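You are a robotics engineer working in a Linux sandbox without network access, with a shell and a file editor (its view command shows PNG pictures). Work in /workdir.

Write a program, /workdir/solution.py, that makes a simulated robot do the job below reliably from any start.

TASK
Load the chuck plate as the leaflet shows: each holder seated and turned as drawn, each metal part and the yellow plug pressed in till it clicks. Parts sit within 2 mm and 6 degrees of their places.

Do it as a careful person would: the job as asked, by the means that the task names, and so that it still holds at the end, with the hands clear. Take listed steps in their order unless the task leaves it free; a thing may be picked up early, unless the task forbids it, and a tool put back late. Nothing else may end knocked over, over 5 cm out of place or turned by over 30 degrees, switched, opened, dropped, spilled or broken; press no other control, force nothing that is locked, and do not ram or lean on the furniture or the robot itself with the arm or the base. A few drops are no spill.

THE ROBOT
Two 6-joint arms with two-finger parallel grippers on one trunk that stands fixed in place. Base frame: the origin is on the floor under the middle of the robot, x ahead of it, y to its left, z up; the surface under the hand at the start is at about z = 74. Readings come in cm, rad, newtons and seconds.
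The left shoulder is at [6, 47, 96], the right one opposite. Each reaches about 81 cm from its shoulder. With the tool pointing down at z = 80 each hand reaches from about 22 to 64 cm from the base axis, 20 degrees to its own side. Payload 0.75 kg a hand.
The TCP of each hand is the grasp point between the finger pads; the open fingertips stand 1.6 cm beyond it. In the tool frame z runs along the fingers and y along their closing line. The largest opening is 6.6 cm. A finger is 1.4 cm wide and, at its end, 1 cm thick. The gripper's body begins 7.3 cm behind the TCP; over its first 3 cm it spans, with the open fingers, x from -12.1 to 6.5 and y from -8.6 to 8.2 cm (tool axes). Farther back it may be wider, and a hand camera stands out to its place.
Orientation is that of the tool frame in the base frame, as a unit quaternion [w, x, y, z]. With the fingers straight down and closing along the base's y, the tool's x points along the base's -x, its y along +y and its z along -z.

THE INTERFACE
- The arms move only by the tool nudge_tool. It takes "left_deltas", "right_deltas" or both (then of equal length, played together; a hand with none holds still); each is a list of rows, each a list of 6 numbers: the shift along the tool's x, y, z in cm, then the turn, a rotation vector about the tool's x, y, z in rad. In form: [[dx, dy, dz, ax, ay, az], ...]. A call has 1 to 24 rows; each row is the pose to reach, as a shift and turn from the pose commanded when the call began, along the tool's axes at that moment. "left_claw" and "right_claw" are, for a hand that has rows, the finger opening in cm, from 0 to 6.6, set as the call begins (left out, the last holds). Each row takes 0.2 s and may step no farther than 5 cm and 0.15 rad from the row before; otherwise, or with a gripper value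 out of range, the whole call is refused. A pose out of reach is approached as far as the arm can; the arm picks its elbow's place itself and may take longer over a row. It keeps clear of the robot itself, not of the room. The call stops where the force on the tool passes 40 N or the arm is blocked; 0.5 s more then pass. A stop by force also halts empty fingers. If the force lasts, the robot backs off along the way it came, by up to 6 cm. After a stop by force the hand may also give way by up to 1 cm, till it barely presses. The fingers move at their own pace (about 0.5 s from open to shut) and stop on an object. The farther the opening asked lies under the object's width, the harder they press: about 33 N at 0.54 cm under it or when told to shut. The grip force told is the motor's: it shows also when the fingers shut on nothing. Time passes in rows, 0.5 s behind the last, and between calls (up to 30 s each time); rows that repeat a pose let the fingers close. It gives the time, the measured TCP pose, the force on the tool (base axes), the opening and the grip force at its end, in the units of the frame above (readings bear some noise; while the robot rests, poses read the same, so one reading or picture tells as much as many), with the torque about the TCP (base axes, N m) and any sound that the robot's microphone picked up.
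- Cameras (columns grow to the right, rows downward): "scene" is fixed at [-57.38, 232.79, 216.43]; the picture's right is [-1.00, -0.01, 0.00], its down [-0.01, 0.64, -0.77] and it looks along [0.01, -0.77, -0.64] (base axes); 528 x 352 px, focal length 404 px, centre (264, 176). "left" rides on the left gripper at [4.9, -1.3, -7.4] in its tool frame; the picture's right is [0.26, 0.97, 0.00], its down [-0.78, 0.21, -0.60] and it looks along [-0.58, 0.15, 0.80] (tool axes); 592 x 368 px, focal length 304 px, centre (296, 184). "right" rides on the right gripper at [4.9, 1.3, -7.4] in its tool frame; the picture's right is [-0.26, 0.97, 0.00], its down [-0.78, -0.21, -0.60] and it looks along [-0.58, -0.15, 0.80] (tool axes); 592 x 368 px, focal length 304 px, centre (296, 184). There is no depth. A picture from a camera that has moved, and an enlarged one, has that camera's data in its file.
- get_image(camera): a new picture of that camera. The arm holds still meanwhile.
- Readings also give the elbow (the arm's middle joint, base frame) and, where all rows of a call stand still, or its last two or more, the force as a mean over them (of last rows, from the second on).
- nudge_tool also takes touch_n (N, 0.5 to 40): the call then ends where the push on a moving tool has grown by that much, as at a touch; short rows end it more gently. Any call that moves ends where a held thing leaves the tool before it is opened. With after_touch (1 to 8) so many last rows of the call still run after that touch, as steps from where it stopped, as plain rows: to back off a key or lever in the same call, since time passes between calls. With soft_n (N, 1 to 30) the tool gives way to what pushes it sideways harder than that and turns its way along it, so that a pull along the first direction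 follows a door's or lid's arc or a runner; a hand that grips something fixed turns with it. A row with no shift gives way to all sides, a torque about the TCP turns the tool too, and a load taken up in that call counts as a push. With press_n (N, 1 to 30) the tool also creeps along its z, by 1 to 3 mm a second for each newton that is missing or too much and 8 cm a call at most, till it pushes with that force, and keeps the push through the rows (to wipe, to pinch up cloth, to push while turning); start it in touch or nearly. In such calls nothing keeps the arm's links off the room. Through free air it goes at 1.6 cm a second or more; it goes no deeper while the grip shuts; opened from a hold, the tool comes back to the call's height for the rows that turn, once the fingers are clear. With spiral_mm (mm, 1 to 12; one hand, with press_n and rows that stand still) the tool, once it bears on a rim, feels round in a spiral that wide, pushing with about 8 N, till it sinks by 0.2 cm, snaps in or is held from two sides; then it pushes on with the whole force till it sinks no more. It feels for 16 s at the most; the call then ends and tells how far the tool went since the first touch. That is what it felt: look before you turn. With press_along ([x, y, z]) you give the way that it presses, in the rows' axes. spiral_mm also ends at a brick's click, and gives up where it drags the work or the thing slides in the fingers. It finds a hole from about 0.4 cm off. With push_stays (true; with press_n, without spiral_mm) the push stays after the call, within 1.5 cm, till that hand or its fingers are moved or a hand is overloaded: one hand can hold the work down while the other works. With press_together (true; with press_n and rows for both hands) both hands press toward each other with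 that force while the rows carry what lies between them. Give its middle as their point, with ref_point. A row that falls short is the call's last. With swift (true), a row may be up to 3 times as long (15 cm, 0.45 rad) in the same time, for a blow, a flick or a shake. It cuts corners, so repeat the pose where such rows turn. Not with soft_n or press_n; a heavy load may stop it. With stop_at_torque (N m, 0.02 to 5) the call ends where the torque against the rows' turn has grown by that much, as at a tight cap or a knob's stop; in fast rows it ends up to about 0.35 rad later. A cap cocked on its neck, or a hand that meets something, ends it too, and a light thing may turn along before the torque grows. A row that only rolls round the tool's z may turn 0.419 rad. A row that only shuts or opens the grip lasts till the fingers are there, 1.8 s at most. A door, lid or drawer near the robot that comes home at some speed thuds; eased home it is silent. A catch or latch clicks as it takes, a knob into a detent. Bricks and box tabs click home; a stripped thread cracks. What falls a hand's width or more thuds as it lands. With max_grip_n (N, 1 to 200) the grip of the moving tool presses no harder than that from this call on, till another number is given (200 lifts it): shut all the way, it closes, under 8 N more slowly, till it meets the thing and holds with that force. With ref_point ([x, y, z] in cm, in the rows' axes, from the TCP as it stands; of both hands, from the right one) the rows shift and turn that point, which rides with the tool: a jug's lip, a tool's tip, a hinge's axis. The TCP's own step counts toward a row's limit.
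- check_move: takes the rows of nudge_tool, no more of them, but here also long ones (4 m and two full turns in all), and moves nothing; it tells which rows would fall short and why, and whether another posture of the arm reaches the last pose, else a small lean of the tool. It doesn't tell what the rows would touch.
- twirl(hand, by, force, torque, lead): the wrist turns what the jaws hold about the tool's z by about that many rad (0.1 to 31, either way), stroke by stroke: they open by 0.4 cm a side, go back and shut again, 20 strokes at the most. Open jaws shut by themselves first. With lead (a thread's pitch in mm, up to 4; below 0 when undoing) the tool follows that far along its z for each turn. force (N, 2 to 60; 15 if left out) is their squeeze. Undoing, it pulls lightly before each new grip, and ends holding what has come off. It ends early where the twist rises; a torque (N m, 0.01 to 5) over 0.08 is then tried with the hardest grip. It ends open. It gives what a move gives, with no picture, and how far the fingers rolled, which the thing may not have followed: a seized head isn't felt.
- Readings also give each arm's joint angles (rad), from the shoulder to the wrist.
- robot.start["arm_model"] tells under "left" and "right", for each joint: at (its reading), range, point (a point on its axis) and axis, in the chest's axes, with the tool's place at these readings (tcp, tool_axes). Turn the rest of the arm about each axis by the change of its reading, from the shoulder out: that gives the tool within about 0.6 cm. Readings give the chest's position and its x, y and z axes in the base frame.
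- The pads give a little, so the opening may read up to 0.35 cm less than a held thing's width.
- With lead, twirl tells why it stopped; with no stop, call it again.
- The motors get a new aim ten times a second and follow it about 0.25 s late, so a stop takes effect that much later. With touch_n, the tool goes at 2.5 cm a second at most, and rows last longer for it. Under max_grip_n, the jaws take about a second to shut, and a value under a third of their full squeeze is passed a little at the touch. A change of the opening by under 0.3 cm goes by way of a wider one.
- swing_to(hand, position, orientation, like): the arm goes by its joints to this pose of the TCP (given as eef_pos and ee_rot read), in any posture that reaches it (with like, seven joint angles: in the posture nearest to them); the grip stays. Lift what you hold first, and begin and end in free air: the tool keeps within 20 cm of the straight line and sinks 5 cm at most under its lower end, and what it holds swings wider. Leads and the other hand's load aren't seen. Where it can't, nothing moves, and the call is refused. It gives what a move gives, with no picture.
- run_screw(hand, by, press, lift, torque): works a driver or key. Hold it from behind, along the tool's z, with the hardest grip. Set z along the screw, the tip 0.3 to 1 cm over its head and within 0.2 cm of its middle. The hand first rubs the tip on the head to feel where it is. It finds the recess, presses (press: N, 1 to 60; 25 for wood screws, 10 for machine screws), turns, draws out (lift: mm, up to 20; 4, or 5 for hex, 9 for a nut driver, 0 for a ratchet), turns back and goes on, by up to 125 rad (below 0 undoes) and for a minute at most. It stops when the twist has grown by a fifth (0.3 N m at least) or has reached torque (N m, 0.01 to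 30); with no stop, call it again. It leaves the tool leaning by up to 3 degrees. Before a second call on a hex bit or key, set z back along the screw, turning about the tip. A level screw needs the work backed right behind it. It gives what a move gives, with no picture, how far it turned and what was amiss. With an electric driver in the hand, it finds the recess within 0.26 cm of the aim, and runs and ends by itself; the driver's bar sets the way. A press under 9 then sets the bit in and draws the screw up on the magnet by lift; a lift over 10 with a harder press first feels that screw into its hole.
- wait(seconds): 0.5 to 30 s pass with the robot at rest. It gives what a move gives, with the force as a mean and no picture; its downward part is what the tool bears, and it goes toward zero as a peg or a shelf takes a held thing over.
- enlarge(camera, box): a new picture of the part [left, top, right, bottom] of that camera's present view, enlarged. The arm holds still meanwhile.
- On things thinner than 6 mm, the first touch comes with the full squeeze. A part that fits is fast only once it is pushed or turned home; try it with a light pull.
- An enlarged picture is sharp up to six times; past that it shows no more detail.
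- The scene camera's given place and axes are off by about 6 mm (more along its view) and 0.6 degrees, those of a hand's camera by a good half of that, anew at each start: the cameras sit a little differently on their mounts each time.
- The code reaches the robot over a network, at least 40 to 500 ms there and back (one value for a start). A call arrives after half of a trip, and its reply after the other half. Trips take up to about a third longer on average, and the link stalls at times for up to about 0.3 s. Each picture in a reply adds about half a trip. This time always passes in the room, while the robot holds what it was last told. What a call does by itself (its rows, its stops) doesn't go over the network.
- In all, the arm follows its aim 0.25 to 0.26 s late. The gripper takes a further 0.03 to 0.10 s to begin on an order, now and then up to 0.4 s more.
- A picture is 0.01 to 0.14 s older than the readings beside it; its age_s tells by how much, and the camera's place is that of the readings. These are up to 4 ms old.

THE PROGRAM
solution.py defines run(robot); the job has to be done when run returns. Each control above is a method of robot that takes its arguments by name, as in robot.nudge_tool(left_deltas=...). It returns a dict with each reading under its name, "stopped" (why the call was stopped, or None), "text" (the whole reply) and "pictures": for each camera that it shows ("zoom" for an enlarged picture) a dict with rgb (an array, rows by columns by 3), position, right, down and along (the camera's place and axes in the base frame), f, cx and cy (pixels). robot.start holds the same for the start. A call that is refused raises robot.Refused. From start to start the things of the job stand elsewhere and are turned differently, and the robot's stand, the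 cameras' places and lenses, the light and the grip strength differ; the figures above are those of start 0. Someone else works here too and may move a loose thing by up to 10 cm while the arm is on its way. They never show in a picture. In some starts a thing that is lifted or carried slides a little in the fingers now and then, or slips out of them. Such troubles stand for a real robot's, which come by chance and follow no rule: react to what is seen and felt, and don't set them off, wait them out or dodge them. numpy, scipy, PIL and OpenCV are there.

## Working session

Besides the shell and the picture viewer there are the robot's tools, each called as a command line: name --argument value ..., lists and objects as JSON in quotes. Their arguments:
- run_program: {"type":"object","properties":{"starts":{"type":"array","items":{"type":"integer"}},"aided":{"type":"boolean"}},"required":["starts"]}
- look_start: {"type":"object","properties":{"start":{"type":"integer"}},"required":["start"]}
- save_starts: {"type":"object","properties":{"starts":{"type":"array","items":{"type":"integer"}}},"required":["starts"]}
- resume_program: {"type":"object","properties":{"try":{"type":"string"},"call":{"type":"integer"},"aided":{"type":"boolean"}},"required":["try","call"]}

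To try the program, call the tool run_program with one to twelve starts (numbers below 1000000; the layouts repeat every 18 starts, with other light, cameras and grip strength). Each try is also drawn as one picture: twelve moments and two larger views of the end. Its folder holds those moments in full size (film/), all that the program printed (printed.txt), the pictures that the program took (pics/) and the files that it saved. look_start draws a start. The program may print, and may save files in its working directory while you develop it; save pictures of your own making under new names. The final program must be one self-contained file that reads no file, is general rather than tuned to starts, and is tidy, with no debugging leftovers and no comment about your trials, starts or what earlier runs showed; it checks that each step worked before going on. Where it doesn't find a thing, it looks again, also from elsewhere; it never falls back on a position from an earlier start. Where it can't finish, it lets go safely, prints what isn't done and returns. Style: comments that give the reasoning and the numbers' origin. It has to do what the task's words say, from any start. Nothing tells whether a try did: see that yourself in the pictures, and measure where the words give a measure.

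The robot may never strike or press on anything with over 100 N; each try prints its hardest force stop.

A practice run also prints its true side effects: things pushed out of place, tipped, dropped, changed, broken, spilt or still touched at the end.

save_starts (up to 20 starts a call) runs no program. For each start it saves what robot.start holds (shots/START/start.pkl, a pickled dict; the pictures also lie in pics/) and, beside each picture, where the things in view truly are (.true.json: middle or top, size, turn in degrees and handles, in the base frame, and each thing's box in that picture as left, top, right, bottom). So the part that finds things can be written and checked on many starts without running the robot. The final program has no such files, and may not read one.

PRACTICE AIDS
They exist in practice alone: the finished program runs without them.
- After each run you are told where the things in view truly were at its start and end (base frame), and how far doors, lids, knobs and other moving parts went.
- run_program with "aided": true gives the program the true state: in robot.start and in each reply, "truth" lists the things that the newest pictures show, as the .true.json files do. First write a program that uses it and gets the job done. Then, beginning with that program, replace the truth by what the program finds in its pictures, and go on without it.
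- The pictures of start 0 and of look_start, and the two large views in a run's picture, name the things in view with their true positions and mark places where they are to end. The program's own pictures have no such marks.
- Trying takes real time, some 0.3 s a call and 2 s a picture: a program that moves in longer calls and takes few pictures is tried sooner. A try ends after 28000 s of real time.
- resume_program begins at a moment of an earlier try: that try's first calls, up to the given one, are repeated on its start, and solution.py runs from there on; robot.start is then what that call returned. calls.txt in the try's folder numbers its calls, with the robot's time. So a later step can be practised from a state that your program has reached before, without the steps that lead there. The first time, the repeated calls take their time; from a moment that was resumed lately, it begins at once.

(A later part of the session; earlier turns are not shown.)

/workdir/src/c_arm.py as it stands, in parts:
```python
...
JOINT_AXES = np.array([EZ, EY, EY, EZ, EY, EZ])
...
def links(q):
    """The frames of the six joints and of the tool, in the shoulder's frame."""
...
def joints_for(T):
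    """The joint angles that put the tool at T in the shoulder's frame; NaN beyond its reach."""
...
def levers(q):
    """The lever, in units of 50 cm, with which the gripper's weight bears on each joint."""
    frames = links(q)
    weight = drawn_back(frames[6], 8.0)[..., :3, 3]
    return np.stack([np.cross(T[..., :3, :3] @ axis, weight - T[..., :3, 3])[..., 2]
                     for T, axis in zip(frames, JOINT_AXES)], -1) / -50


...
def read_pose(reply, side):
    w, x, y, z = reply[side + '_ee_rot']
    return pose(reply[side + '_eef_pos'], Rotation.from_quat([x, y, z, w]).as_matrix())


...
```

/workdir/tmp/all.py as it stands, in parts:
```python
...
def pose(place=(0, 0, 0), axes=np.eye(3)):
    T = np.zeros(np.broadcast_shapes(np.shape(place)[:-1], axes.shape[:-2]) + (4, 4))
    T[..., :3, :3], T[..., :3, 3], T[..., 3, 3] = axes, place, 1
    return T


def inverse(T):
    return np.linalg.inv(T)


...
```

```bash
cd /workdir; cat runs/011_start1/printed.txt | tail -30; python3 - <<'E'
import pickle,numpy as np
np.set_printoptions(precision=2,suppress=True,linewidth=200)
L,_=pickle.load(open('runs/011_start1/log.pkl','rb'))
for i,(n,k,r) in enumerate(L):
    if n=='nudge_tool' and i>=44:
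        s='left' if 'left_deltas' in k else 'right'
        print(i+1,s,len(k[s+'_deltas']),np.array(r[s+'_eef_pos']),np.array(r[s+'_joint angles']),np.array(r[s+'_contact_force']),np.array(r[s+'_moment']),r['stopped'])
print(L[92][2]['text'])
print(np.array(L[92][1]['left_deltas']))
E
```

```text
Traceback (most recent call last):
  File "solution.py", line 1578, in run
    pick(cell,arm,h,HOLDER.grasps[g],HOLDER.widths[g]); hover(cell,arm,site,5.2)
                                                        ~~~~~^^^^^^^^^^^^^^^^^^^
  File "solution.py", line 1557, in hover
    cell.travel(arm,arm.posture_for(raised(site,LIFT+.5)@inverse(arm.in_hand)))
    ~~~~~~~~~~~^^^^^^^^^^^^^^^^^^^^^^^^^^^^^^^^^^^^^^^^^^^^^^^^^^^^^^^^^^^^^^^^
  File "solution.py", line 1153, in travel
    raise Stuck(f'the {arm.side} arm was stopped on its way: {reply["stopped"]}')
<run_path>.Stuck: the left arm was stopped on its way: stopped in row 4 (left hand): the force on the tool passed its limit at 40 N (the readings are from after the stop); the commanded pose is now the measured one
45 right 9 [41.48  8.51 93.56] [ 1.11  0.85  0.    0.77 -0.41  1.05 -1.13] [ -8.9 -17.5  -0.3] [-0.19  0.2  -0.11] None
47 right 17 [ 48.75 -26.15 105.25] [ 0.52  0.22  0.    1.34 -0.16  1.32 -0.56] [13.3  7.1  2.2] [ 0.07 -0.29  0.04] None
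48 right 16 [ 31.85 -46.34 108.3 ] [-0.02 -0.36  0.    1.86  0.06  1.59 -0.05] [9.  0.7 2.5] [-0.09 -0.23  0.03] None
49 left 19 [59.15 28.7  87.4 ] [ 0.37  0.69  0.    1.17 -0.11  1.09  0.09] [-15.1   6.3  -0.6] [ 0.11 -0.07  0.  ] None
51 left 4 [59.57 28.52 85.12] [ 0.36  0.73  0.    1.18 -0.1   1.04  0.09] [-14.2   5.4   1.3] [ 0.19  0.24 -0.01] None
53 left 7 [60.49 28.28 81.79] [ 0.36  0.81  0.    1.15 -0.11  0.98  0.09] [-12.7   4.3   2.6] [0.14 0.31 0.01] None
55 left 1 [60.36 28.16 82.06] [ 0.36  0.8   0.    1.16 -0.1   0.99  0.09] [18.2 -6.1 -4.8] [ 0.09  0.06 -0.05] None
56 left 4 [60.34 28.12 82.09] [ 0.36  0.79  0.    1.16 -0.1   0.98  0.09] [ 5.3 -1.4 -0.8] [0.15 0.2  0.03] None
57 left 12 [60.08 28.32 87.09] [ 0.36  0.73  0.    1.1  -0.1   1.13  0.08] [ -0.3   0.6 -10.2] [-0.19 -0.27 -0.01] None
59 left 5 [58.56 28.93 93.14] [ 0.36  0.62  0.    1.1  -0.1   1.25  0.08] [15.7 -5.2 -7.8] [-0.15 -0.26 -0.02] None
60 left 18 [36.34  8.83 90.32] [ 1.    0.44  0.    1.5  -0.28  1.09  1.09] [  9.  -15.   -6.2] [0.25 0.19 0.09] None
62 left 3 [36.07  8.67 89.37] [ 1.    0.45  0.    1.53 -0.26  1.05  1.09] [ 1.5 -3.   1.7] [0.28 0.07 0.05] None
64 left 1 [36.03  8.72 88.92] [ 1.    0.46  0.    1.53 -0.26  1.05  1.09] [-4.6  7.2 -1.3] [0.29 0.05 0.04] None
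66 left 1 [36.14  8.43 89.08] [ 0.99  0.46  0.    1.52 -0.25  1.04  1.07] [ -1.    1.8 -10.5] [-0.21 -0.25 -0.11] None
68 right 19 [38.04 -9.46 96.56] [ 0.58  0.39  0.    1.54  0.83  1.2  -0.52] [-9.3 -5.8  0.4] [-0.16  0.16  0.21] None
71 left 7 [36.09  8.39 86.93] [ 0.99  0.48  0.    1.55 -0.26  0.98  1.09] [ 1.7 -1.2  1.7] [0.24 0.23 0.1 ] None
72 left 7 [36.19  8.44 84.84] [ 0.99  0.52  0.    1.57 -0.27  0.94  1.1 ] [-1.   3.2  0.9] [0.28 0.15 0.06] None
73 left 3 [36.18  8.35 83.88] [ 0.99  0.54  0.    1.57 -0.27  0.92  1.11] [ 0.7 -2.7  5. ] [0.37 0.11 0.17] None
74 left 1 [36.14  8.38 83.9 ] [ 0.99  0.53  0.    1.58 -0.27  0.9   1.11] [  7.  -10.8   0.6] [0.66 0.27 0.08] None
77 left 9 [36.24  8.35 83.71] [ 0.99  0.54  0.    1.59 -0.28  0.89  1.11] [-7.2  7.3 14.3] [0.82 0.16 0.25] None
80 left 4 [36.42  8.03 83.36] [ 0.99  0.55  0.    1.59 -0.28  0.86  1.11] [-0.6 -1.2  4. ] [0.26 0.17 0.08] None
81 left 12 [35.4   8.68 87.93] [ 1.01  0.45  0.    1.58 -0.27  0.99  1.11] [ 1.7 -2.  -6.5] [-0.2  -0.12 -0.07] None
83 right 19 [ 32.02 -46.06 107.87] [-0.01 -0.36  0.    1.87  0.06  1.58 -0.04] [8.  1.3 3.8] [ 0.12 -0.28  0.04] None
84 left 4 [34.79 10.57 93.37] [ 1.    0.33  0.    1.57 -0.27  1.12  1.11] [ 2.  -4.2 -6.2] [-0.23 -0.21 -0.07] None
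85 left 23 [57.55 16.15 86.57] [0.46 0.93 0.   0.76 0.25 1.33 1.92] [-19.3   9.2  -1.2] [ 0.14 -0.02 -0.05] None
87 left 5 [57.7  15.29 84.38] [0.47 0.98 0.   0.74 0.25 1.3  1.93] [-18.4   9.9   1.7] [ 0.19  0.19 -0.09] None
89 left 7 [57.54 13.82 81.04] [0.5  1.05 0.   0.7  0.25 1.26 1.94] [-14.4   7.9   2.4] [ 0.02  0.28 -0.03] None
91 left 1 [57.54 13.76 80.99] [0.5  1.03 0.   0.74 0.23 1.22 1.93] [ 24.9 -12.7  -3.4] [ 0.01  0.37 -0.01] None
92 left 4 [57.49 13.76 80.95] [0.5  1.02 0.   0.76 0.23 1.21 1.94] [17.2 -9.3  2. ] [ 0.31  0.51 -0.11] None
93 left 12 [57.49 14.36 81.76] [0.5  1.02 0.   0.73 0.21 1.26 1.94] [ 6.4 -3.1  0.4] [ 0.08  0.28 -0.04] stopped in row 8 (left hand): the force on the tool passed its limit at 40 N (the readings are from after the stop); the commanded pose is now the measured one
95 left 5 [57.37 14.98 81.98] [0.5  1.   0.   0.76 0.2  1.26 1.93] [ 1.7 -0.9  1. ] [ 0.07  0.27 -0.04] stopped in row 4 (left hand): the force on the tool passed its limit at 40 N (the readings are from after the stop); the commanded pose is now the measured one
clock: 242.3
left_eef_pos: [57.49, 14.36, 81.76]
left_ee_rot: [-0.072, -0.675, 0.728, -0.095]
left_contact_force: [6.4, -3.1, 0.4]
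left_moment: [0.08, 0.28, -0.04]
left_gripper_width: 4.99
left_grip_force: 23.7
left_joint angles: [0.501, 1.019, 0.0, 0.735, 0.209, 1.258, 1.944]
left_elbow: [31.13, 33.07, 106.55]
right_eef_pos: [31.86, -46.13, 107.86]
right_ee_rot: [0.024, -0.015, 0.999, 0.029]
right_contact_force: [-3.1, -0.5, -2.2]
right_moment: [-0.03, -0.1, 0.0]
right_gripper_width: 6.61
right_grip_force: 0.1
right_joint angles: [-0.014, -0.361, 0.0, 1.878, 0.061, 1.58, -0.042]
right_elbow: [1.13, -46.9, 125.68]
left joints allow a turn about the tool's z of: [4.887, -1.047]
chest position: [0.01, -0.0, 96.0]
chest axes: [[1.0, 0.0, -0.0001], [0.0, 1.0, 0.0], [0.0001, 0.0, 1.0]]
stops so far: 1, the hardest at 40 N
stopped in row 8 (left hand): the force on the tool passed its limit at 40 N (the readings are from after the stop); the commanded pose is now the measured one
[[ 0.45 -0.27 -1.2   0.02  0.    0.  ]
 [ 0.58 -0.38 -1.69  0.02  0.01  0.  ]
 [ 0.69 -0.41 -2.16  0.02  0.    0.  ]
 [ 0.84 -0.44 -2.76  0.02  0.    0.  ]
 [ 1.01 -0.47 -3.46  0.02  0.    0.  ]
 [ 1.21 -0.5  -4.22  0.02  0.   -0.  ]
 [ 1.4  -0.53 -4.97  0.03  0.   -0.  ]
 [ 1.58 -0.56 -5.67  0.03  0.   -0.  ]
 [ 1.73 -0.59 -6.27  0.03  0.   -0.01]
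 [ 1.85 -0.6  -6.72  0.03  0.   -0.01]
 [ 1.91 -0.59 -6.92  0.02  0.   -0.01]
 [ 1.79 -0.5  -6.53  0.02  0.   -0.01]]
```

View /workdir/runs/011_start1/film.png

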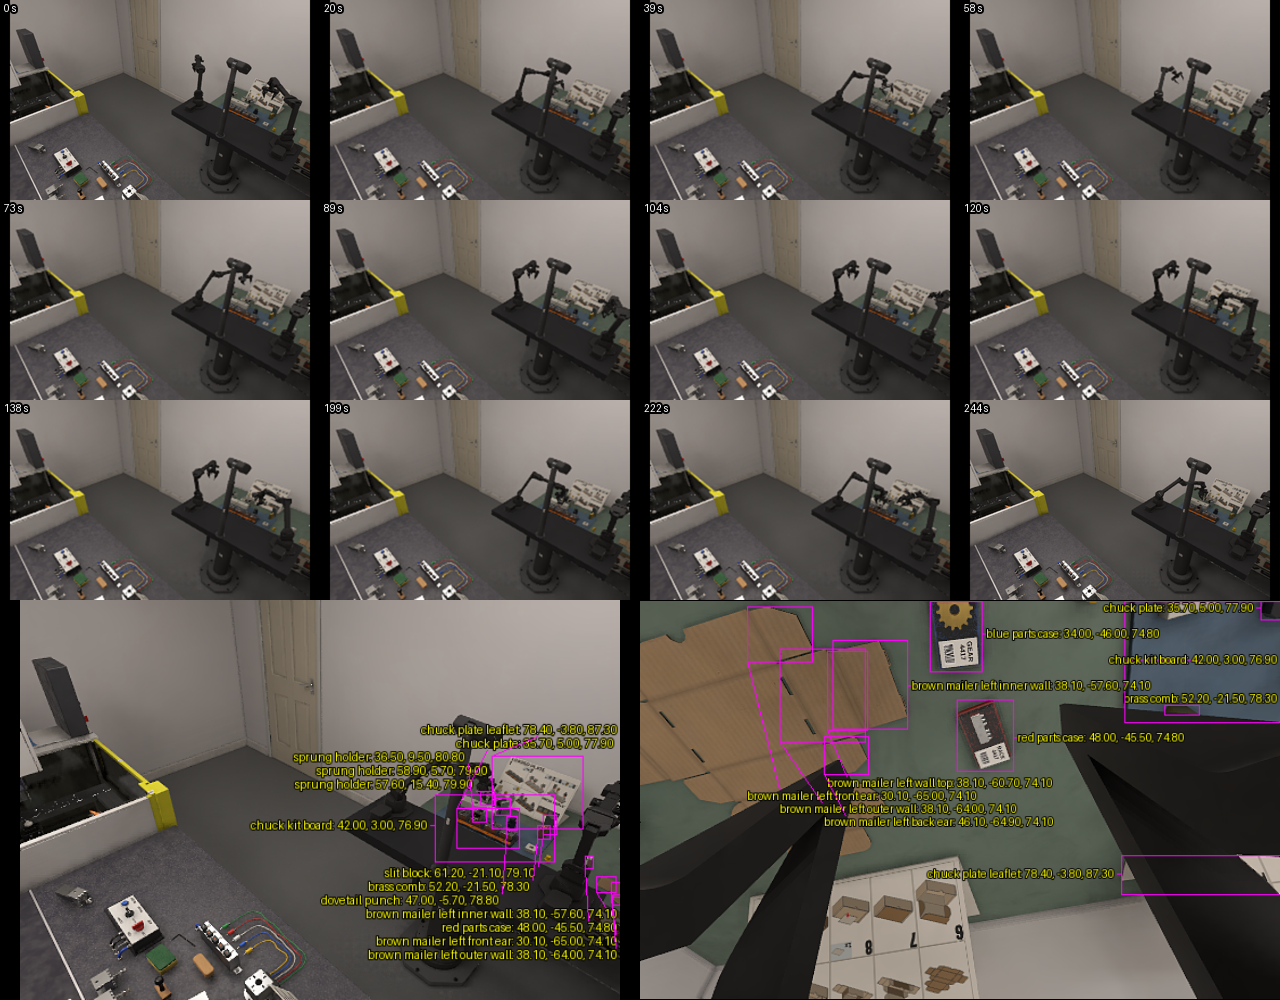

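```bash
cd /workdir; cat tools.py | head -40; python3 - <<'E'
import cv2,numpy as np
ims=[cv2.imread('runs/011_start1/'+n) for n in ['v086_pick0.jpg','v090_pick0.jpg','v094_lift0.jpg','v082_rest0.jpg']]
cv2.imwrite('tmp/a.png',np.vstack([np.hstack(ims[:2]),np.hstack(ims[2:])]))
E
python3 - <<'E'
import json,glob
for f in sorted(glob.glob('/workdir/shots/1/pics/*scene.true.json')):
    d=json.load(open(f))
    for t in (d if isinstance(d,list) else d.get('things',d)):
        if 'holder' in str(t) or 'plate' in str(t): print(t)
E
```

```text
import cv2, numpy as np, json, sys
def sheet(paths,out,cols=2,scale=1.0,labels=None):
    ims=[cv2.imread(p) if isinstance(p,str) else p for p in paths]
    ims=[cv2.resize(i,None,fx=scale,fy=scale,interpolation=cv2.INTER_CUBIC if scale>1 else cv2.INTER_AREA) for i in ims]
    h=max(i.shape[0] for i in ims); w=max(i.shape[1] for i in ims)
    rows=(len(ims)+cols-1)//cols
    S=np.zeros((rows*h,cols*w,3),np.uint8)
    for k,i in enumerate(ims):
        r,c=divmod(k,cols); S[r*h:r*h+i.shape[0],c*w:c*w+i.shape[1]]=i
        lab=labels[k] if labels else (paths[k].split('/')[-1] if isinstance(paths[k],str) else str(k))
        cv2.putText(S,lab,(c*w+4,r*h+14),cv2.FONT_HERSHEY_SIMPLEX,0.45,(0,255,255),1)
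    cv2.imwrite(out,S)
import pickle
def loadpics(run):
    L=pickle.load(open(f'runs/{run}/log.pkl','rb')); out=[]
    for e in L:
        if e[0]=='pic':
            r=e[2]; p=dict(list(r['pictures'].values())[0]); p['tag']=e[1]; p['state']=r.get('state'); p['side']=r.get('side'); p['truth']=r.get('truth'); out.append(p)
    return out
def bgr(p,flip=True):
    i=np.ascontiguousarray(p['rgb'][:,:,::-1])
    return cv2.rotate(i,cv2.ROTATE_180) if flip else i
def show(ps,out,cols=3,scale=1.0,flip=True):
    sheet([bgr(p,flip) for p in ps],out,cols,scale,[p['tag'] for p in ps])
def camT(p):
    T=np.eye(4); R=np.array([p['right'],p['down'],p['along']]).T; u,_,v=np.linalg.svd(R); T[:3,:3]=u@v; T[:3,3]=p['position']; return T
def rectify(p,T,O,U,V,ur,vr,res=40,grid=1):
    us=np.arange(ur[0],ur[1],1/res); vs=np.arange(vr[0],vr[1],1/res)
    uu,vv=np.meshgrid(us,vs); X=np.array(O)+uu[...,None]*np.array(U)+vv[...,None]*np.array(V)
    C=(X-T[:3,3])@T[:3,:3]
    mx=(p['f']*C[...,0]/C[...,2]+p['cx']-0.5).astype(np.float32); my=(p['f']*C[...,1]/C[...,2]+p['cy']-0.5).astype(np.float32)
    im=cv2.remap(bgr(p,False),mx,my,cv2.INTER_CUBIC)
    im=(255*(im/255.)**0.75).astype(np.uint8)
    if grid:
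        for a in np.arange(np.ceil(ur[0]/grid)*grid,ur[1],grid):
            x=int(round((a-ur[0])*res)); cv2.putText(im,'%g'%a,(x-6,12),0,0.35,(0,255,255),1)
            for b in np.arange(np.ceil(vr[0]/grid)*grid,vr[1],grid):
                y=int(round((b-vr[0])*res)); cv2.drawMarker(im,(x,y),(0,0,255),cv2.MARKER_CROSS,5,1); cv2.putText(im,'%g'%b,(1,y+3),0,0.35,(0,255,255),1)
    return im
def ticks(p,scale=2,step=50):
{'name': 'sprung holder', 'centre': [57.8, 14.2, 79.0], 'size': [5.0, 5.6, 10.0], 'yaw': -4.0, 'tilt': 0, 'foot_top_z': [74.0, 84.0], 'box': [406, 170, 418, 181]}
{'name': 'sprung holder', 'centre': [58.9, 5.7, 79.0], 'size': [5.0, 5.6, 10.0], 'yaw': 56.0, 'tilt': 0, 'foot_top_z': [74.0, 84.0], 'box': [418, 174, 431, 189]}
{'name': 'sprung holder', 'centre': [60.6, 28.7, 79.0], 'size': [5.0, 5.6, 10.0], 'yaw': -107.0, 'tilt': 0, 'foot_top_z': [74.0, 84.0], 'box': [391, 161, 401, 173]}
{'name': 'chuck plate', 'centre': [35.7, 5.0, 77.9], 'size': [37.0, 11.6, 5.8], 'yaw': -90.0, 'tilt': 0, 'foot_top_z': [75.0, 80.7], 'box': [384, 183, 439, 218]}
```

View /workdir/tmp/a.png

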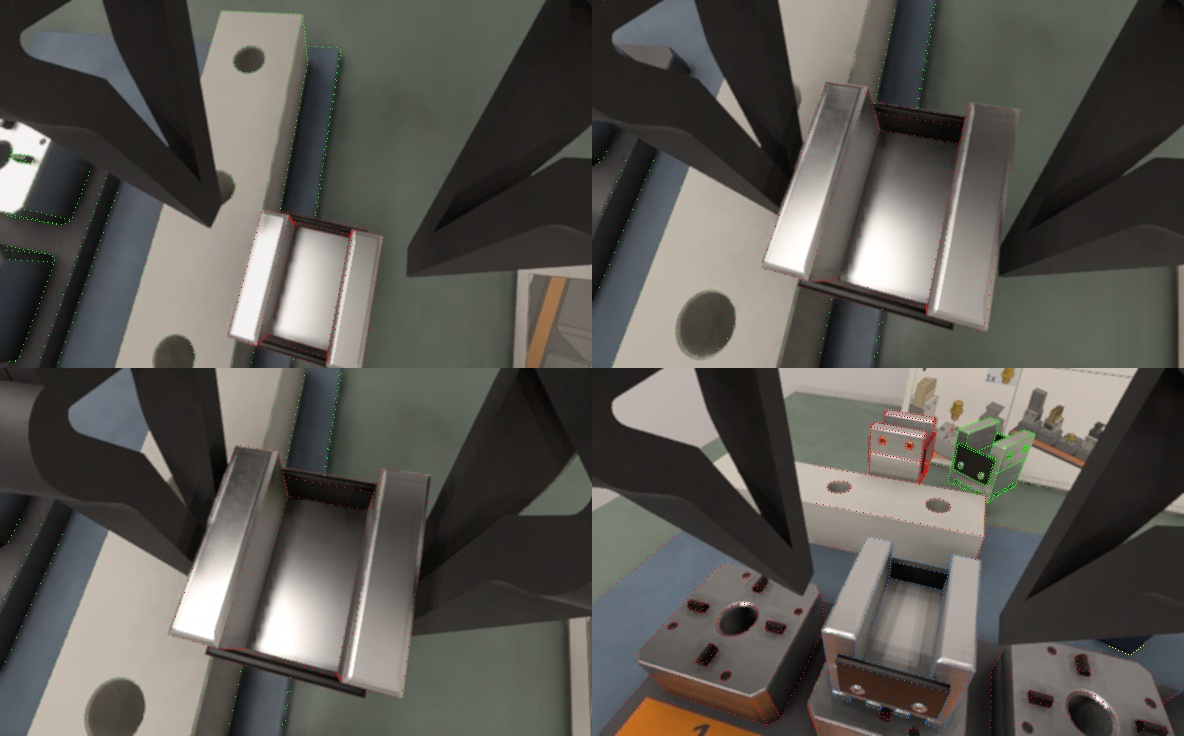

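```bash
cd /workdir; ls runs; cat dev/prod.py; cat > dev/f1.py <<'E'
import sys,pickle,glob; sys.path.insert(0,'dev')
from prod import *
np.set_printoptions(precision=2,suppress=True,linewidth=200)
def jac(q):
    F=links(q); p=F[6][:3,3]
    return np.array([np.r_[np.cross(T[:3,:3]@a,p-T[:3,3])/100,T[:3,:3]@a] for T,a in zip(F,JOINT_AXES)])
L,_=pickle.load(open(sys.argv[1],'rb'))
prev={}
for i,e in enumerate(L):
    if e is None: continue
    n,k,r=e
    if n=='nudge_tool':
        s='left' if 'left_deltas' in k else 'right'
        q=np.array(r[s+'_joint angles'])[[0,1,3,4,5,6]]
        tau=jac(q)@np.r_[r[s+'_contact_force'],r[s+'_moment']]
        print(i+1,s[0],q,'dq',q-prev.get(s,q),'tau',tau,'lev',levers(q)[1:3],np.array(r[s+'_contact_force']))
        prev[s]=q
E
python3 dev/f1.py runs/011_start1/log.pkl
```

```text
002_start1
003_start0
004_start0
005_start0
006_start0
006_start1
007_start2
008_start10
008_start16
008_start5
009_start9
010_start11
010_start12
010_start13
010_start14
010_start15
010_start17
010_start3
010_start4
010_start6
010_start7
010_start8
010_start9
011_start1
import glob,os,sys,pickle,time
os.environ.setdefault('OMP_NUM_THREADS','1')
sys.path.insert(0,'/workdir')
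exec(compile(''.join(open(f).read() for f in sorted(glob.glob('/workdir/src/*.py'))),'/workdir/tmp/all.py','exec'))
open('/workdir/tmp/all.py','w').write(''.join(open(f).read() for f in sorted(glob.glob('/workdir/src/*.py'))))
from tools import sheet,loadpics
np.set_printoptions(precision=3,suppress=True,linewidth=200)
1 r [-0.01 -0.34  1.85  0.01  1.6  -0.01] dq [0. 0. 0. 0. 0. 0.] tau [ 0.12 -0.19 -3.11  0.06 -1.55  0.01] lev [0.52 0.61] [8.8 0.5 5.8]
2 l [0.2  0.17 1.26 0.03 1.76 0.2 ] dq [0. 0. 0. 0. 0. 0.] tau [1.96 1.14 3.57 0.89 1.84 0.01] lev [0.8  0.58] [-12.1   2.5  -7.4]
3 l [1.03 0.3  1.05 0.06 1.85 1.04] dq [ 0.84  0.12 -0.21  0.03  0.09  0.84] tau [ 5.17  4.7   1.59  1.94 -1.45  0.  ] lev [0.86 0.57] [-7.  12.2 -8.7]
5 l [0.53 0.16 1.71 0.91 1.2  1.1 ] dq [-0.5  -0.14  0.67  0.85 -0.65  0.06] tau [-6.03  0.12 -1.59 -0.7  -1.95  0.18] lev [0.83 0.61] [11.2 -6.7  0.7]
6 l [0.06 0.   2.36 1.74 0.6  1.13] dq [-0.47 -0.16  0.64  0.83 -0.6   0.02] tau [-0.94  0.2  -2.14  0.64 -0.62  0.08] lev [0.7  0.58] [ 7.6  0.6 -0.8]
8 l [0.47 0.23 1.93 1.27 0.76 0.69] dq [ 0.41  0.22 -0.43 -0.46  0.16 -0.43] tau [ 5.    0.11  1.67 -0.31  2.17 -0.23] lev [0.87 0.62] [-8.9  4.7 -0.4]
9 l [0.86 0.42 1.52 0.84 0.9  0.31] dq [ 0.38  0.2  -0.4  -0.44  0.14 -0.38] tau [ 4.61 -0.16 -0.73  1.2   0.49  0.12] lev [1.01 0.65] [-5.2  8.1  0.6]
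11 l [0.66 0.52 1.21 0.54 1.13 1.17] dq [-0.2   0.09 -0.31 -0.3   0.23  0.86] tau [ 9.02  1.69  1.85  1.75  1.52 -0.2 ] lev [1.06 0.66] [-12.1  10.1  -3.1]
12 l [0.46 0.61 0.89 0.24 1.36 2.02] dq [-0.2   0.09 -0.33 -0.29  0.23  0.85] tau [-0.71 -1.33 -0.94  0.11 -0.18  0.19] lev [1.1  0.66] [ 1.4 -0.4  2.8]
14 l [0.64 0.88 0.65 1.01 1.24 1.3 ] dq [ 0.17  0.28 -0.23  0.76 -0.13 -0.72] tau [-0.52 -2.39 -1.58  0.8  -0.68  0.12] lev [1.22 0.68] [1.1 0.7 3.7]
15 l [0.64 0.99 0.7  1.02 1.1  1.28] dq [ 0.    0.11  0.05  0.01 -0.13 -0.02] tau [ 5.2  -1.73 -0.65  1.27  0.79  0.22] lev [1.26 0.69] [-6.6  4.7  2.8]
17 l [0.64 0.76 0.71 1.02 1.35 1.28] dq [ 0.   -0.24  0.01  0.    0.24  0.  ] tau [-0.37  3.55  2.21 -1.23  0.6  -0.09] lev [1.16 0.66] [ 0.1 -1.4 -5.9]
18 l [-0.26  0.3   1.54  0.82  1.91  0.2 ] dq [-0.9  -0.46  0.84 -0.19  0.56 -1.08] tau [ 0.42  1.09 -2.41  1.05 -2.36 -0.33] lev [0.75 0.46] [13.6  2.1 -0.7]
19 l [-0.26  0.41  1.55  0.82  1.79  0.2 ] dq [-0.    0.11  0.01 -0.01 -0.12  0.  ] tau [-0.25 -0.47  1.3  -0.75  1.14  0.28] lev [0.8  0.45] [-6.8 -1.   1. ]
21 l [-0.26  0.29  1.55  0.82  1.9   0.2 ] dq [-0.   -0.12  0.    0.    0.11 -0.01] tau [ 0.84  1.21 -2.14  1.43 -2.27 -0.29] lev [0.75 0.46] [13.3  3.5 -0.8]
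22 l [-0.02  0.34  1.39  0.62  1.73 -0.45] dq [ 0.24  0.05 -0.16 -0.2  -0.17 -0.65] tau [ 1.25  0.31  3.11 -0.55  2.23  0.3 ] lev [0.84 0.52] [-11.8   0.4  -2. ]
23 l [ 0.41  0.45  1.09  0.23  1.4  -1.65] dq [ 0.43  0.11 -0.3  -0.38 -0.33 -1.2 ] tau [6.78 1.42 3.41 2.31 2.49 0.07] lev [1.01 0.65] [-14.9   6.7  -3.9]
24 l [ 0.61  0.49  0.96  0.06  1.24 -2.24] dq [ 0.2   0.04 -0.14 -0.17 -0.16 -0.59] tau [ 4.53  1.37  1.43  1.35  0.78 -0.05] lev [1.09 0.7 ] [-6.4  5.  -2.6]
25 l [ 0.61  0.75  0.95  0.06  1.   -2.25] dq [-0.    0.26 -0.01  0.   -0.24 -0.01] tau [10.68  1.14  2.    3.14  1.48  0.18] lev [1.19 0.7 ] [-15.   10.1  -1.3]
27 l [ 0.3   0.2   1.4  -0.01  1.27 -1.11] dq [-0.3  -0.55  0.46 -0.07  0.27  1.14] tau [-3.53 -0.44 -3.34 -1.71 -2.52 -0.05] lev [0.9  0.66] [13.  -3.8  2.4]
28 l [ 0.   -0.36  1.85 -0.08  1.58  0.04] dq [-0.3  -0.56  0.45 -0.07  0.31  1.16] tau [ 0.18  0.35 -1.84 -0.02 -1.73  0.08] lev [0.51 0.61] [7.1 0.5 0.9]
29 r [ 0.37 -0.39  2.15  0.07  1.35 -1.01] dq [ 0.38 -0.05  0.3   0.06 -0.25 -1.01] tau [-0.41 -0.13 -2.57 -0.13 -1.34  0.03] lev [0.48 0.6 ] [7.5 1.6 2.8]
31 r [ 0.29 -0.23  1.97  0.23  1.28 -0.17] dq [-0.08  0.17 -0.18  0.16 -0.07  0.84] tau [ 0.55  0.55  2.79 -0.15  1.81 -0.02] lev [0.6  0.62] [-7.1 -1.6 -2.2]
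32 r [0.14 0.13 1.59 0.55 1.11 1.54] dq [-0.15  0.36 -0.38  0.32 -0.16  1.71] tau [ 0.92 -0.49  0.99 -0.06  1.19 -0.1 ] lev [0.87 0.67] [-4.9 -0.1  0.7]
33 r [0.06 0.3  1.41 0.72 1.04 2.39] dq [-0.08  0.17 -0.18  0.16 -0.07  0.85] tau [ 1.86  0.44  3.21 -0.29  2.13  0.02] lev [0.98 0.69] [-12.1   0.6  -3.3]
35 r [0.3  0.28 1.48 0.48 1.04 1.56] dq [ 0.24 -0.02  0.07 -0.23 -0.   -0.82] tau [-1.04 -0.01 -3.66  0.44 -2.7   0.06] lev [0.96 0.67] [13.4  4.4  1.3]
36 r [0.75 0.23 1.62 0.05 1.03 0.01] dq [ 0.45 -0.05  0.14 -0.43 -0.01 -1.56] tau [-0.07  0.05 -3.66  0.14 -2.68  0.05] lev [0.89 0.64] [ 9.5  9.1 -0.4]
37 r [ 0.98  0.2   1.71 -0.17  1.02 -0.74] dq [ 0.23 -0.03  0.09 -0.23 -0.01 -0.75] tau [-0.14  0.54 -0.62  0.05 -0.79  0.07] lev [0.86 0.62] [ 2.3  2.5 -1.8]
39 r [ 0.73 -0.12  2.01  0.14  0.98 -0.18] dq [-0.25 -0.32  0.3   0.31 -0.03  0.55] tau [ 0.19 -0.06 -3.35  0.15 -1.9  -0.08] lev [0.68 0.63] [7.5 8.  1.4]
40 r [ 0.46 -0.45  2.32  0.47  0.95  0.38] dq [-0.27 -0.33  0.31  0.33 -0.03  0.56] tau [-0.08 -0.08 -2.65  0.42 -1.52 -0.08] lev [0.5  0.65] [6.7 5.3 1.3]
42 r [ 0.62  0.07  1.78  0.37  0.97 -0.65] dq [ 0.15  0.52 -0.54 -0.1   0.02 -1.02] tau [ 0.56  1.09  3.7  -0.23  1.87  0.05] lev [0.82 0.66] [-8.1 -5.6 -3.7]
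43 r [ 0.77  0.59  1.21  0.26  0.99 -1.67] dq [ 0.15  0.52 -0.56 -0.11  0.02 -1.03] tau [ 0.22  0.71  3.4  -0.14  2.43  0.06] lev [1.1  0.67] [-8.9 -9.3 -0.4]
45 r [ 1.11  0.85  0.77 -0.41  1.05 -1.13] dq [ 0.34  0.26 -0.44 -0.66  0.06  0.54] tau [-1.37  0.93  3.87  0.2   3.78  0.04] lev [1.24 0.71] [ -8.9 -17.5  -0.3]
47 r [ 0.52  0.22  1.34 -0.16  1.32 -0.56] dq [-0.59 -0.63  0.57  0.25  0.27  0.57] tau [ 0.3   0.06 -3.89 -0.23 -3.31 -0.02] lev [0.91 0.66] [13.3  7.1  2.2]
48 r [-0.02 -0.36  1.86  0.06  1.59 -0.05] dq [-0.54 -0.58  0.52  0.22  0.27  0.51] tau [ 0.15  0.23 -2.6   0.11 -2.05 -0.05] lev [0.51 0.61] [9.  0.7 2.5]
49 l [ 0.37  0.69  1.17 -0.11  1.09  0.09] dq [ 0.36  1.05 -0.68 -0.03 -0.48  0.04] tau [6.11 1.24 3.4  2.14 2.12 0.03] lev [1.09 0.62] [-15.1   6.3  -0.6]
51 l [ 0.36  0.73  1.18 -0.1   1.04  0.09] dq [-0.    0.04  0.    0.01 -0.05 -0.  ] tau [5.5  0.66 3.07 2.03 2.22 0.05] lev [1.1  0.61] [-14.2   5.4   1.3]
53 l [ 0.36  0.81  1.15 -0.11  0.98  0.09] dq [ 0.    0.08 -0.02 -0.   -0.06 -0.  ] tau [4.73 0.22 2.6  1.66 2.05 0.02] lev [1.12 0.6 ] [-12.7   4.3   2.6]
55 l [ 0.36  0.8   1.16 -0.1   0.99  0.09] dq [ 0.   -0.01  0.01  0.01  0.    0.  ] tau [-6.79  0.7  -3.01 -1.92 -2.55  0.07] lev [1.12 0.6 ] [18.2 -6.1 -4.8]
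56 l [ 0.36  0.79  1.16 -0.1   0.98  0.09] dq [ 0. -0.  0.  0. -0.  0.] tau [-1.73 -0.03 -0.98 -0.36 -0.68  0.  ] lev [1.12 0.61] [ 5.3 -1.4 -0.8]
57 l [ 0.36  0.73  1.1  -0.1   1.13  0.08] dq [ 0.   -0.06 -0.06  0.    0.14 -0.  ] tau [ 0.37  5.65  3.16  0.04  0.2  -0.02] lev [1.11 0.62] [ -0.3   0.6 -10.2]
59 l [ 0.36  0.62  1.1  -0.1   1.25  0.08] dq [ 0.   -0.11 -0.    0.    0.12  0.  ] tau [-5.59  3.78 -0.64 -2.09 -2.35 -0.  ] lev [1.08 0.64] [15.7 -5.2 -7.8]
60 l [ 1.    0.44  1.5  -0.28  1.09  1.09] dq [ 0.64 -0.17  0.41 -0.18 -0.16  1.01] tau [-7.89  3.34  4.12 -1.99  1.89 -0.03] lev [0.95 0.59] [  9.  -15.   -6.2]
62 l [ 1.    0.45  1.53 -0.26  1.05  1.09] dq [-0.    0.    0.02  0.02 -0.04  0.  ] tau [-1.43 -0.91 -0.18 -0.35  0.15  0.02] lev [0.95 0.58] [ 1.5 -3.   1.7]
64 l [ 1.    0.46  1.53 -0.26  1.05  1.09] dq [-0.    0.01  0.    0.01 -0.   -0.  ] tau [ 3.96  0.16 -0.94  1.46 -1.11  0.03] lev [0.95 0.58] [-4.6  7.2 -1.3]
66 l [ 0.99  0.46  1.52 -0.25  1.04  1.07] dq [-0.    0.   -0.    0.01 -0.01 -0.02] tau [0.82 5.09 2.9  0.44 0.08 0.06] lev [0.95 0.58] [ -1.    1.8 -10.5]
68 r [ 0.58  0.39  1.54  0.83  1.2  -0.52] dq [ 0.6   0.75 -0.32  0.77 -0.4  -0.47] tau [ 1.84 -0.03  2.83 -0.57  2.4  -0.  ] lev [0.93 0.59] [-9.3 -5.8  0.4]
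71 l [ 0.99  0.48  1.55 -0.26  0.98  1.09] dq [ 0.    0.03  0.03 -0.01 -0.06  0.02] tau [-0.92 -0.9  -0.55 -0.15 -0.09 -0.04] lev [0.95 0.57] [ 1.7 -1.2  1.7]
72 l [ 0.99  0.52  1.57 -0.27  0.94  1.1 ] dq [-0.    0.04  0.01 -0.01 -0.05  0.01] tau [ 1.41 -0.83 -1.14  0.54 -0.71  0.01] lev [0.95 0.55] [-1.   3.2  0.9]
73 l [ 0.99  0.54  1.57 -0.27  0.92  1.11] dq [ 0.    0.02  0.   -0.01 -0.02  0.01] tau [-0.91 -2.46 -1.01 -0.29  0.02 -0.07] lev [0.96 0.55] [ 0.7 -2.7  5. ]
74 l [ 0.99  0.53  1.58 -0.27  0.9   1.11] dq [ 0.   -0.01  0.01 -0.   -0.02  0.  ] tau [-5.87 -0.07  1.25 -1.22  0.92  0.09] lev [0.95 0.55] [  7.  -10.8   0.6]
77 l [ 0.99  0.54  1.59 -0.28  0.89  1.11] dq [ 0.    0.    0.   -0.01 -0.01  0.  ] tau [ 5.24 -7.86 -5.44  1.29 -1.81 -0.03] lev [0.95 0.55] [-7.2  7.3 14.3]
80 l [ 0.99  0.55  1.59 -0.28  0.86  1.11] dq [-0.    0.01  0.    0.   -0.02  0.  ] tau [-0.05 -1.92 -0.8   0.06 -0.01 -0.01] lev [0.96 0.55] [-0.6 -1.2  4. ]
81 l [ 1.01  0.45  1.58 -0.27  0.99  1.11] dq [ 0.02 -0.1  -0.01  0.01  0.13 -0.01] tau [-1.31  3.29  2.29 -0.29  0.51  0.02] lev [0.94 0.57] [ 1.7 -2.  -6.5]
83 r [-0.01 -0.36  1.87  0.06  1.58 -0.04] dq [-0.59 -0.75  0.33 -0.77  0.38  0.48] tau [ 0.3  -0.32 -2.91  0.44 -1.91 -0.05] lev [0.51 0.61] [8.  1.3 3.8]
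84 l [ 1.    0.33  1.57 -0.27  1.12  1.11] dq [-0.   -0.12 -0.   -0.    0.13  0.  ] tau [-2.01  3.01  2.71 -0.63  0.82  0.01] lev [0.9 0.6] [ 2.  -4.2 -6.2]
85 l [0.46 0.93 0.76 0.25 1.33 1.92] dq [-0.55  0.59 -0.82  0.52  0.21  0.81] tau [10.65  1.89  3.31  3.15  2.76  0.04] lev [1.18 0.63] [-19.3   9.2  -1.2]
87 l [0.47 0.98 0.74 0.25 1.3  1.93] dq [ 0.01  0.05 -0.02  0.   -0.03  0.01] tau [10.86  0.44  2.33  3.47  2.61  0.14] lev [1.19 0.62] [-18.4   9.9   1.7]
89 l [0.5  1.05 0.7  0.25 1.26 1.94] dq [ 0.03  0.08 -0.04 -0.   -0.04  0.01] tau [8.83 0.11 1.66 2.74 2.14 0.1 ] lev [1.2  0.62] [-14.4   7.9   2.4]
91 l [0.5  1.03 0.74 0.23 1.22 1.93] dq [ 0.01 -0.02  0.05 -0.02 -0.05 -0.01] tau [-14.84   0.05  -2.55  -4.05  -3.04   0.11] lev [1.2  0.62] [ 24.9 -12.7  -3.4]
92 l [0.5  1.02 0.76 0.23 1.21 1.94] dq [ 0.   -0.01  0.01 -0.   -0.01  0.  ] tau [-10.61  -2.52  -3.05  -2.29  -2.11   0.25] lev [1.2  0.62] [17.2 -9.3  2. ]
93 l [0.5  1.02 0.73 0.21 1.26 1.94] dq [-0.   -0.01 -0.02 -0.02  0.05  0.01] tau [-3.73 -0.62 -0.95 -0.82 -0.7   0.11] lev [1.2  0.62] [ 6.4 -3.1  0.4]
95 l [0.5  1.   0.76 0.2  1.26 1.93] dq [-0.01 -0.01  0.02 -0.01  0.   -0.01] tau [-1.05 -0.55 -0.38 -0.06 -0.05  0.1 ] lev [1.19 0.62] [ 1.7 -0.9  1. ]
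```

```bash
cd /workdir; cat > dev/f1.py <<'E'
import sys,pickle,glob; sys.path.insert(0,'dev')
from prod import *
np.set_printoptions(precision=2,suppress=True,linewidth=200)
def jac(q):
    F=links(q); p=F[6][:3,3]
    return np.array([np.r_[np.cross(T[:3,:3]@a,p-T[:3,3])/100,T[:3,:3]@a] for T,a in zip(F,JOINT_AXES)])
L,_=pickle.load(open(sys.argv[1],'rb'))
prev={}
for i,e in enumerate(L):
    if e is None: continue
    n,k,r=e
    if n=='nudge_tool':
        s='left' if 'left_deltas' in k else 'right'
        q=joints_for(inverse(pose([6,47 if s=='left' else -47,96.]))@read_pose(r,s))
        tau=jac(q)@np.r_[r[s+'_contact_force'],r[s+'_moment']]
        if i>=int(sys.argv[2]): print(i+1,s[0],q[1:3],'dq',q-prev.get(s,q),'tau',tau,'lev',levers(q)[1:2],np.array(r[s+'_contact_force']))
        prev[s]=q
E
python3 dev/f1.py runs/011_start1/log.pkl 0 | awk 'NR%2==0 || NR>30' | cut -c1-150
```

```text
2 l [0.17 1.26] dq [0. 0. 0. 0. 0. 0.] tau [-0.06  1.04  3.74  0.17  2.06  0.02] lev [0.8] [-12.1   2.5  -7.4]
5 l [0.16 1.71] dq [ 0.5  -0.14  0.66 -0.85 -0.65 -0.05] tau [ 1.66  0.73 -2.94 -0.54 -2.23  0.04] lev [0.83] [11.2 -6.7  0.7]
8 l [0.23 1.93] dq [-0.41  0.22 -0.43  0.46  0.17  0.43] tau [-0.93  0.13  2.89  0.64  1.06 -0.13] lev [0.87] [-8.9  4.7 -0.4]
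11 l [0.52 1.21] dq [ 0.2   0.09 -0.31  0.3   0.23 -0.85] tau [-1.01  1.16  4.19  0.47  2.8  -0.03] lev [1.06] [-12.1  10.1  -3.1]
14 l [0.88 0.65] dq [-0.17  0.28 -0.23 -0.76 -0.13  0.72] tau [ 0.6  -2.14 -1.21 -0.31  0.01  0.02] lev [1.22] [1.1 0.7 3.7]
17 l [0.76 0.71] dq [-0.   -0.24  0.01  0.    0.24  0.  ] tau [-0.27  3.51  1.88  0.77 -0.15 -0.02] lev [1.16] [ 0.1 -1.4 -5.9]
19 l [0.41 1.55] dq [ 0.    0.11  0.01  0.01 -0.12 -0.  ] tau [-0.87 -0.36  1.53  0.23  1.59  0.02] lev [0.79] [-6.8 -1.   1. ]
22 l [0.34 1.39] dq [-0.24  0.05 -0.16  0.2  -0.17  0.65] tau [-1.23  0.31  3.11  0.43  2.45  0.01] lev [0.83] [-11.8   0.4  -2. ]
24 l [0.49 0.96] dq [-0.2   0.04 -0.13  0.17 -0.16  0.59] tau [ 0.16  0.66  2.09 -0.02  1.62 -0.06] lev [1.09] [-6.4  5.  -2.6]
27 l [0.2 1.4] dq [ 0.3  -0.55  0.46  0.07  0.27 -1.14] tau [ 0.07 -0.38 -3.92 -0.04 -3.08 -0.01] lev [0.9] [13.  -3.8  2.4]
29 r [-0.39  2.15] dq [ 0.38 -0.05  0.3   0.06 -0.25 -1.01] tau [-0.41 -0.14 -2.57 -0.13 -1.34  0.03] lev [0.48] [7.5 1.6 2.8]
32 r [0.13 1.59] dq [-0.15  0.36 -0.38  0.32 -0.16  1.72] tau [ 0.92 -0.49  0.98 -0.06  1.19 -0.1 ] lev [0.87] [-4.9 -0.1  0.7]
35 r [0.28 1.48] dq [ 0.24 -0.02  0.07 -0.23 -0.   -0.82] tau [-1.04 -0.01 -3.65  0.44 -2.7   0.06] lev [0.96] [13.4  4.4  1.3]
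37 r [0.21 1.71] dq [ 0.23 -0.03  0.08 -0.22 -0.01 -0.74] tau [-0.14  0.54 -0.62  0.05 -0.79  0.07] lev [0.86] [ 2.3  2.5 -1.8]
40 r [-0.45  2.32] dq [-0.27 -0.33  0.31  0.33 -0.03  0.56] tau [-0.08 -0.08 -2.65  0.42 -1.52 -0.08] lev [0.5] [6.7 5.3 1.3]
42 r [0.07 1.78] dq [ 0.16  0.52 -0.54 -0.1   0.02 -1.02] tau [ 0.56  1.09  3.7  -0.23  1.87  0.05] lev [0.82] [-8.1 -5.6 -3.7]
43 r [0.59 1.21] dq [ 0.15  0.52 -0.57 -0.11  0.02 -1.03] tau [ 0.22  0.71  3.4  -0.14  2.42  0.06] lev [1.1] [-8.9 -9.3 -0.4]
45 r [0.85 0.77] dq [ 0.34  0.25 -0.44 -0.66  0.06  0.54] tau [-1.38  0.94  3.88  0.2   3.79  0.04] lev [1.24] [ -8.9 -17.5  -0.3]
47 r [0.22 1.35] dq [-0.59 -0.63  0.58  0.25  0.26  0.58] tau [ 0.3   0.06 -3.89 -0.22 -3.3  -0.02] lev [0.91] [13.3  7.1  2.2]
48 r [-0.36  1.86] dq [-0.54 -0.58  0.52  0.22  0.28  0.51] tau [ 0.15  0.23 -2.61  0.11 -2.04 -0.05] lev [0.51] [9.  0.7 2.5]
49 l [0.69 1.17] dq [-0.36  1.05 -0.68  0.03 -0.48 -0.04] tau [0.59 1.72 4.76 0.1  3.21 0.02] lev [1.09] [-15.1   6.3  -0.6]
51 l [0.73 1.18] dq [ 0.    0.04  0.   -0.01 -0.05  0.  ] tau [0.26 1.21 4.33 0.02 3.22 0.05] lev [1.1] [-14.2   5.4   1.3]
53 l [0.8  1.15] dq [ 0.    0.08 -0.03  0.01 -0.06 -0.  ] tau [-0.02  0.75  3.63 -0.11  2.85  0.03] lev [1.12] [-12.7   4.3   2.6]
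55 l [0.8  1.16] dq [-0.   -0.01  0.01 -0.01  0.    0.  ] tau [ 0.06  0.17 -4.26  0.25 -3.46  0.07] lev [1.12] [18.2 -6.1 -4.8]
56 l [0.8  1.16] dq [-0. -0.  0.  0.  0. -0.] tau [ 0.27 -0.06 -1.18  0.17 -0.78  0.01] lev [1.12] [ 5.3 -1.4 -0.8]
57 l [0.73 1.1 ] dq [-0.   -0.06 -0.06  0.    0.14  0.  ] tau [ 0.26  5.56  3.15 -0.18  0.15 -0.03] lev [1.11] [ -0.3   0.6 -10.2]
59 l [0.62 1.1 ] dq [-0.   -0.12  0.   -0.    0.11  0.  ] tau [ 0.08  3.56 -1.64 -0.   -3.25 -0.02] lev [1.08] [15.7 -5.2 -7.8]
60 l [0.44 1.5 ] dq [-0.64 -0.17  0.4   0.19 -0.15 -1.01] tau [-1.03  2.33 -3.1  -0.11 -3.03 -0.01] lev [0.95] [  9.  -15.   -6.2]
62 l [0.45 1.53] dq [ 0.    0.    0.02 -0.02 -0.04 -0.  ] tau [-0.28 -0.77 -1.28  0.13 -0.42  0.03] lev [0.95] [ 1.5 -3.   1.7]
64 l [0.46 1.53] dq [ 0.    0.01 -0.   -0.01 -0.    0.  ] tau [ 0.44  1.51  3.34 -0.1   1.99  0.03] lev [0.95] [-4.6  7.2 -1.3]
66 l [0.46 1.52] dq [ 0.   -0.   -0.   -0.01 -0.01  0.02] tau [ 0.05  4.95  3.5  -0.29  0.32  0.05] lev [0.95] [ -1.    1.8 -10.5]
68 r [0.39 1.54] dq [ 0.6   0.75 -0.32  0.77 -0.4  -0.47] tau [ 1.84 -0.03  2.83 -0.56  2.4  -0.  ] lev [0.93] [-9.3 -5.8  0.4]
71 l [0.49 1.55] dq [-0.    0.03  0.03  0.01 -0.06 -0.02] tau [ 0.4  -0.68 -0.81  0.12 -0.06 -0.04] lev [0.95] [ 1.7 -1.2  1.7]
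72 l [0.52 1.57] dq [ 0.    0.04  0.02  0.01 -0.05 -0.02] tau [0.64 0.24 1.16 0.1  0.97 0.01] lev [0.95] [-1.   3.2  0.9]
73 l [0.54 1.57] dq [-0.    0.02  0.    0.   -0.02 -0.  ] tau [-0.37 -2.39 -1.96  0.11 -0.23 -0.07] lev [0.96] [ 0.7 -2.7  5. ]
74 l [0.53 1.58] dq [-0.   -0.01  0.01  0.   -0.02 -0.  ] tau [-0.47 -1.15 -3.96  0.38 -1.82  0.09] lev [0.95] [  7.  -10.8   0.6]
77 l [0.54 1.59] dq [ 0.    0.    0.    0.   -0.01 -0.  ] tau [-0.33 -4.98  0.23  0.12  2.43 -0.03] lev [0.95] [-7.2  7.3 14.3]
80 l [0.54 1.59] dq [ 0.    0.01  0.    0.   -0.03 -0.  ] tau [-0.52 -1.75 -1.07 -0.05  0.04 -0.01] lev [0.96] [-0.6 -1.2  4. ]
81 l [0.45 1.57] dq [-0.02 -0.09 -0.01 -0.01  0.13  0.01] tau [-0.01  2.68  0.85 -0.12 -0.61  0.02] lev [0.94] [ 1.7 -2.  -6.5]
83 r [-0.36  1.88] dq [-0.59 -0.75  0.33 -0.77  0.38  0.48] tau [ 0.3  -0.32 -2.92  0.44 -1.91 -0.05] lev [0.51] [8.  1.3 3.8]
84 l [0.33 1.58] dq [ 0.   -0.12  0.    0.    0.13 -0.  ] tau [-0.55  2.44  0.26 -0.23 -1.11  0.  ] lev [0.9] [ 2.  -4.2 -6.2]
85 l [0.93 0.76] dq [ 0.55  0.6  -0.82 -0.52  0.21 -0.81] tau [-1.26  2.78  5.27  0.26  4.32  0.05] lev [1.18] [-19.3   9.2  -1.2]
87 l [0.98 0.74] dq [-0.01  0.05 -0.02 -0.   -0.03 -0.01] tau [-0.81  1.65  4.61  0.25  4.36  0.04] lev [1.19] [-18.4   9.9   1.7]
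89 l [1.05 0.7 ] dq [-0.02  0.08 -0.04  0.   -0.04 -0.01] tau [-0.74  1.25  3.53 -0.06  3.45 -0.05] lev [1.2] [-14.4   7.9   2.4]
91 l [1.03 0.75] dq [-0.01 -0.03  0.05  0.02 -0.05  0.01] tau [ 1.72 -1.78 -5.66 -0.1  -5.1  -0.09] lev [1.2] [ 24.9 -12.7  -3.4]
92 l [1.02 0.76] dq [-0.   -0.01  0.01  0.   -0.01 -0.  ] tau [ 0.82 -3.57 -5.05 -0.17 -3.31 -0.01] lev [1.2] [17.2 -9.3  2. ]
93 l [1.02 0.74] dq [ 0.   -0.   -0.02  0.02  0.05 -0.01] tau [ 0.45 -0.97 -1.61 -0.06 -1.13 -0.03] lev [1.2] [ 6.4 -3.1  0.4]
95 l [1.   0.76] dq [ 0.01 -0.02  0.02  0.01  0.    0.02] tau [ 0.04 -0.6  -0.53 -0.11 -0.13 -0.02] lev [1.19] [ 1.7 -0.9  1. ]
```

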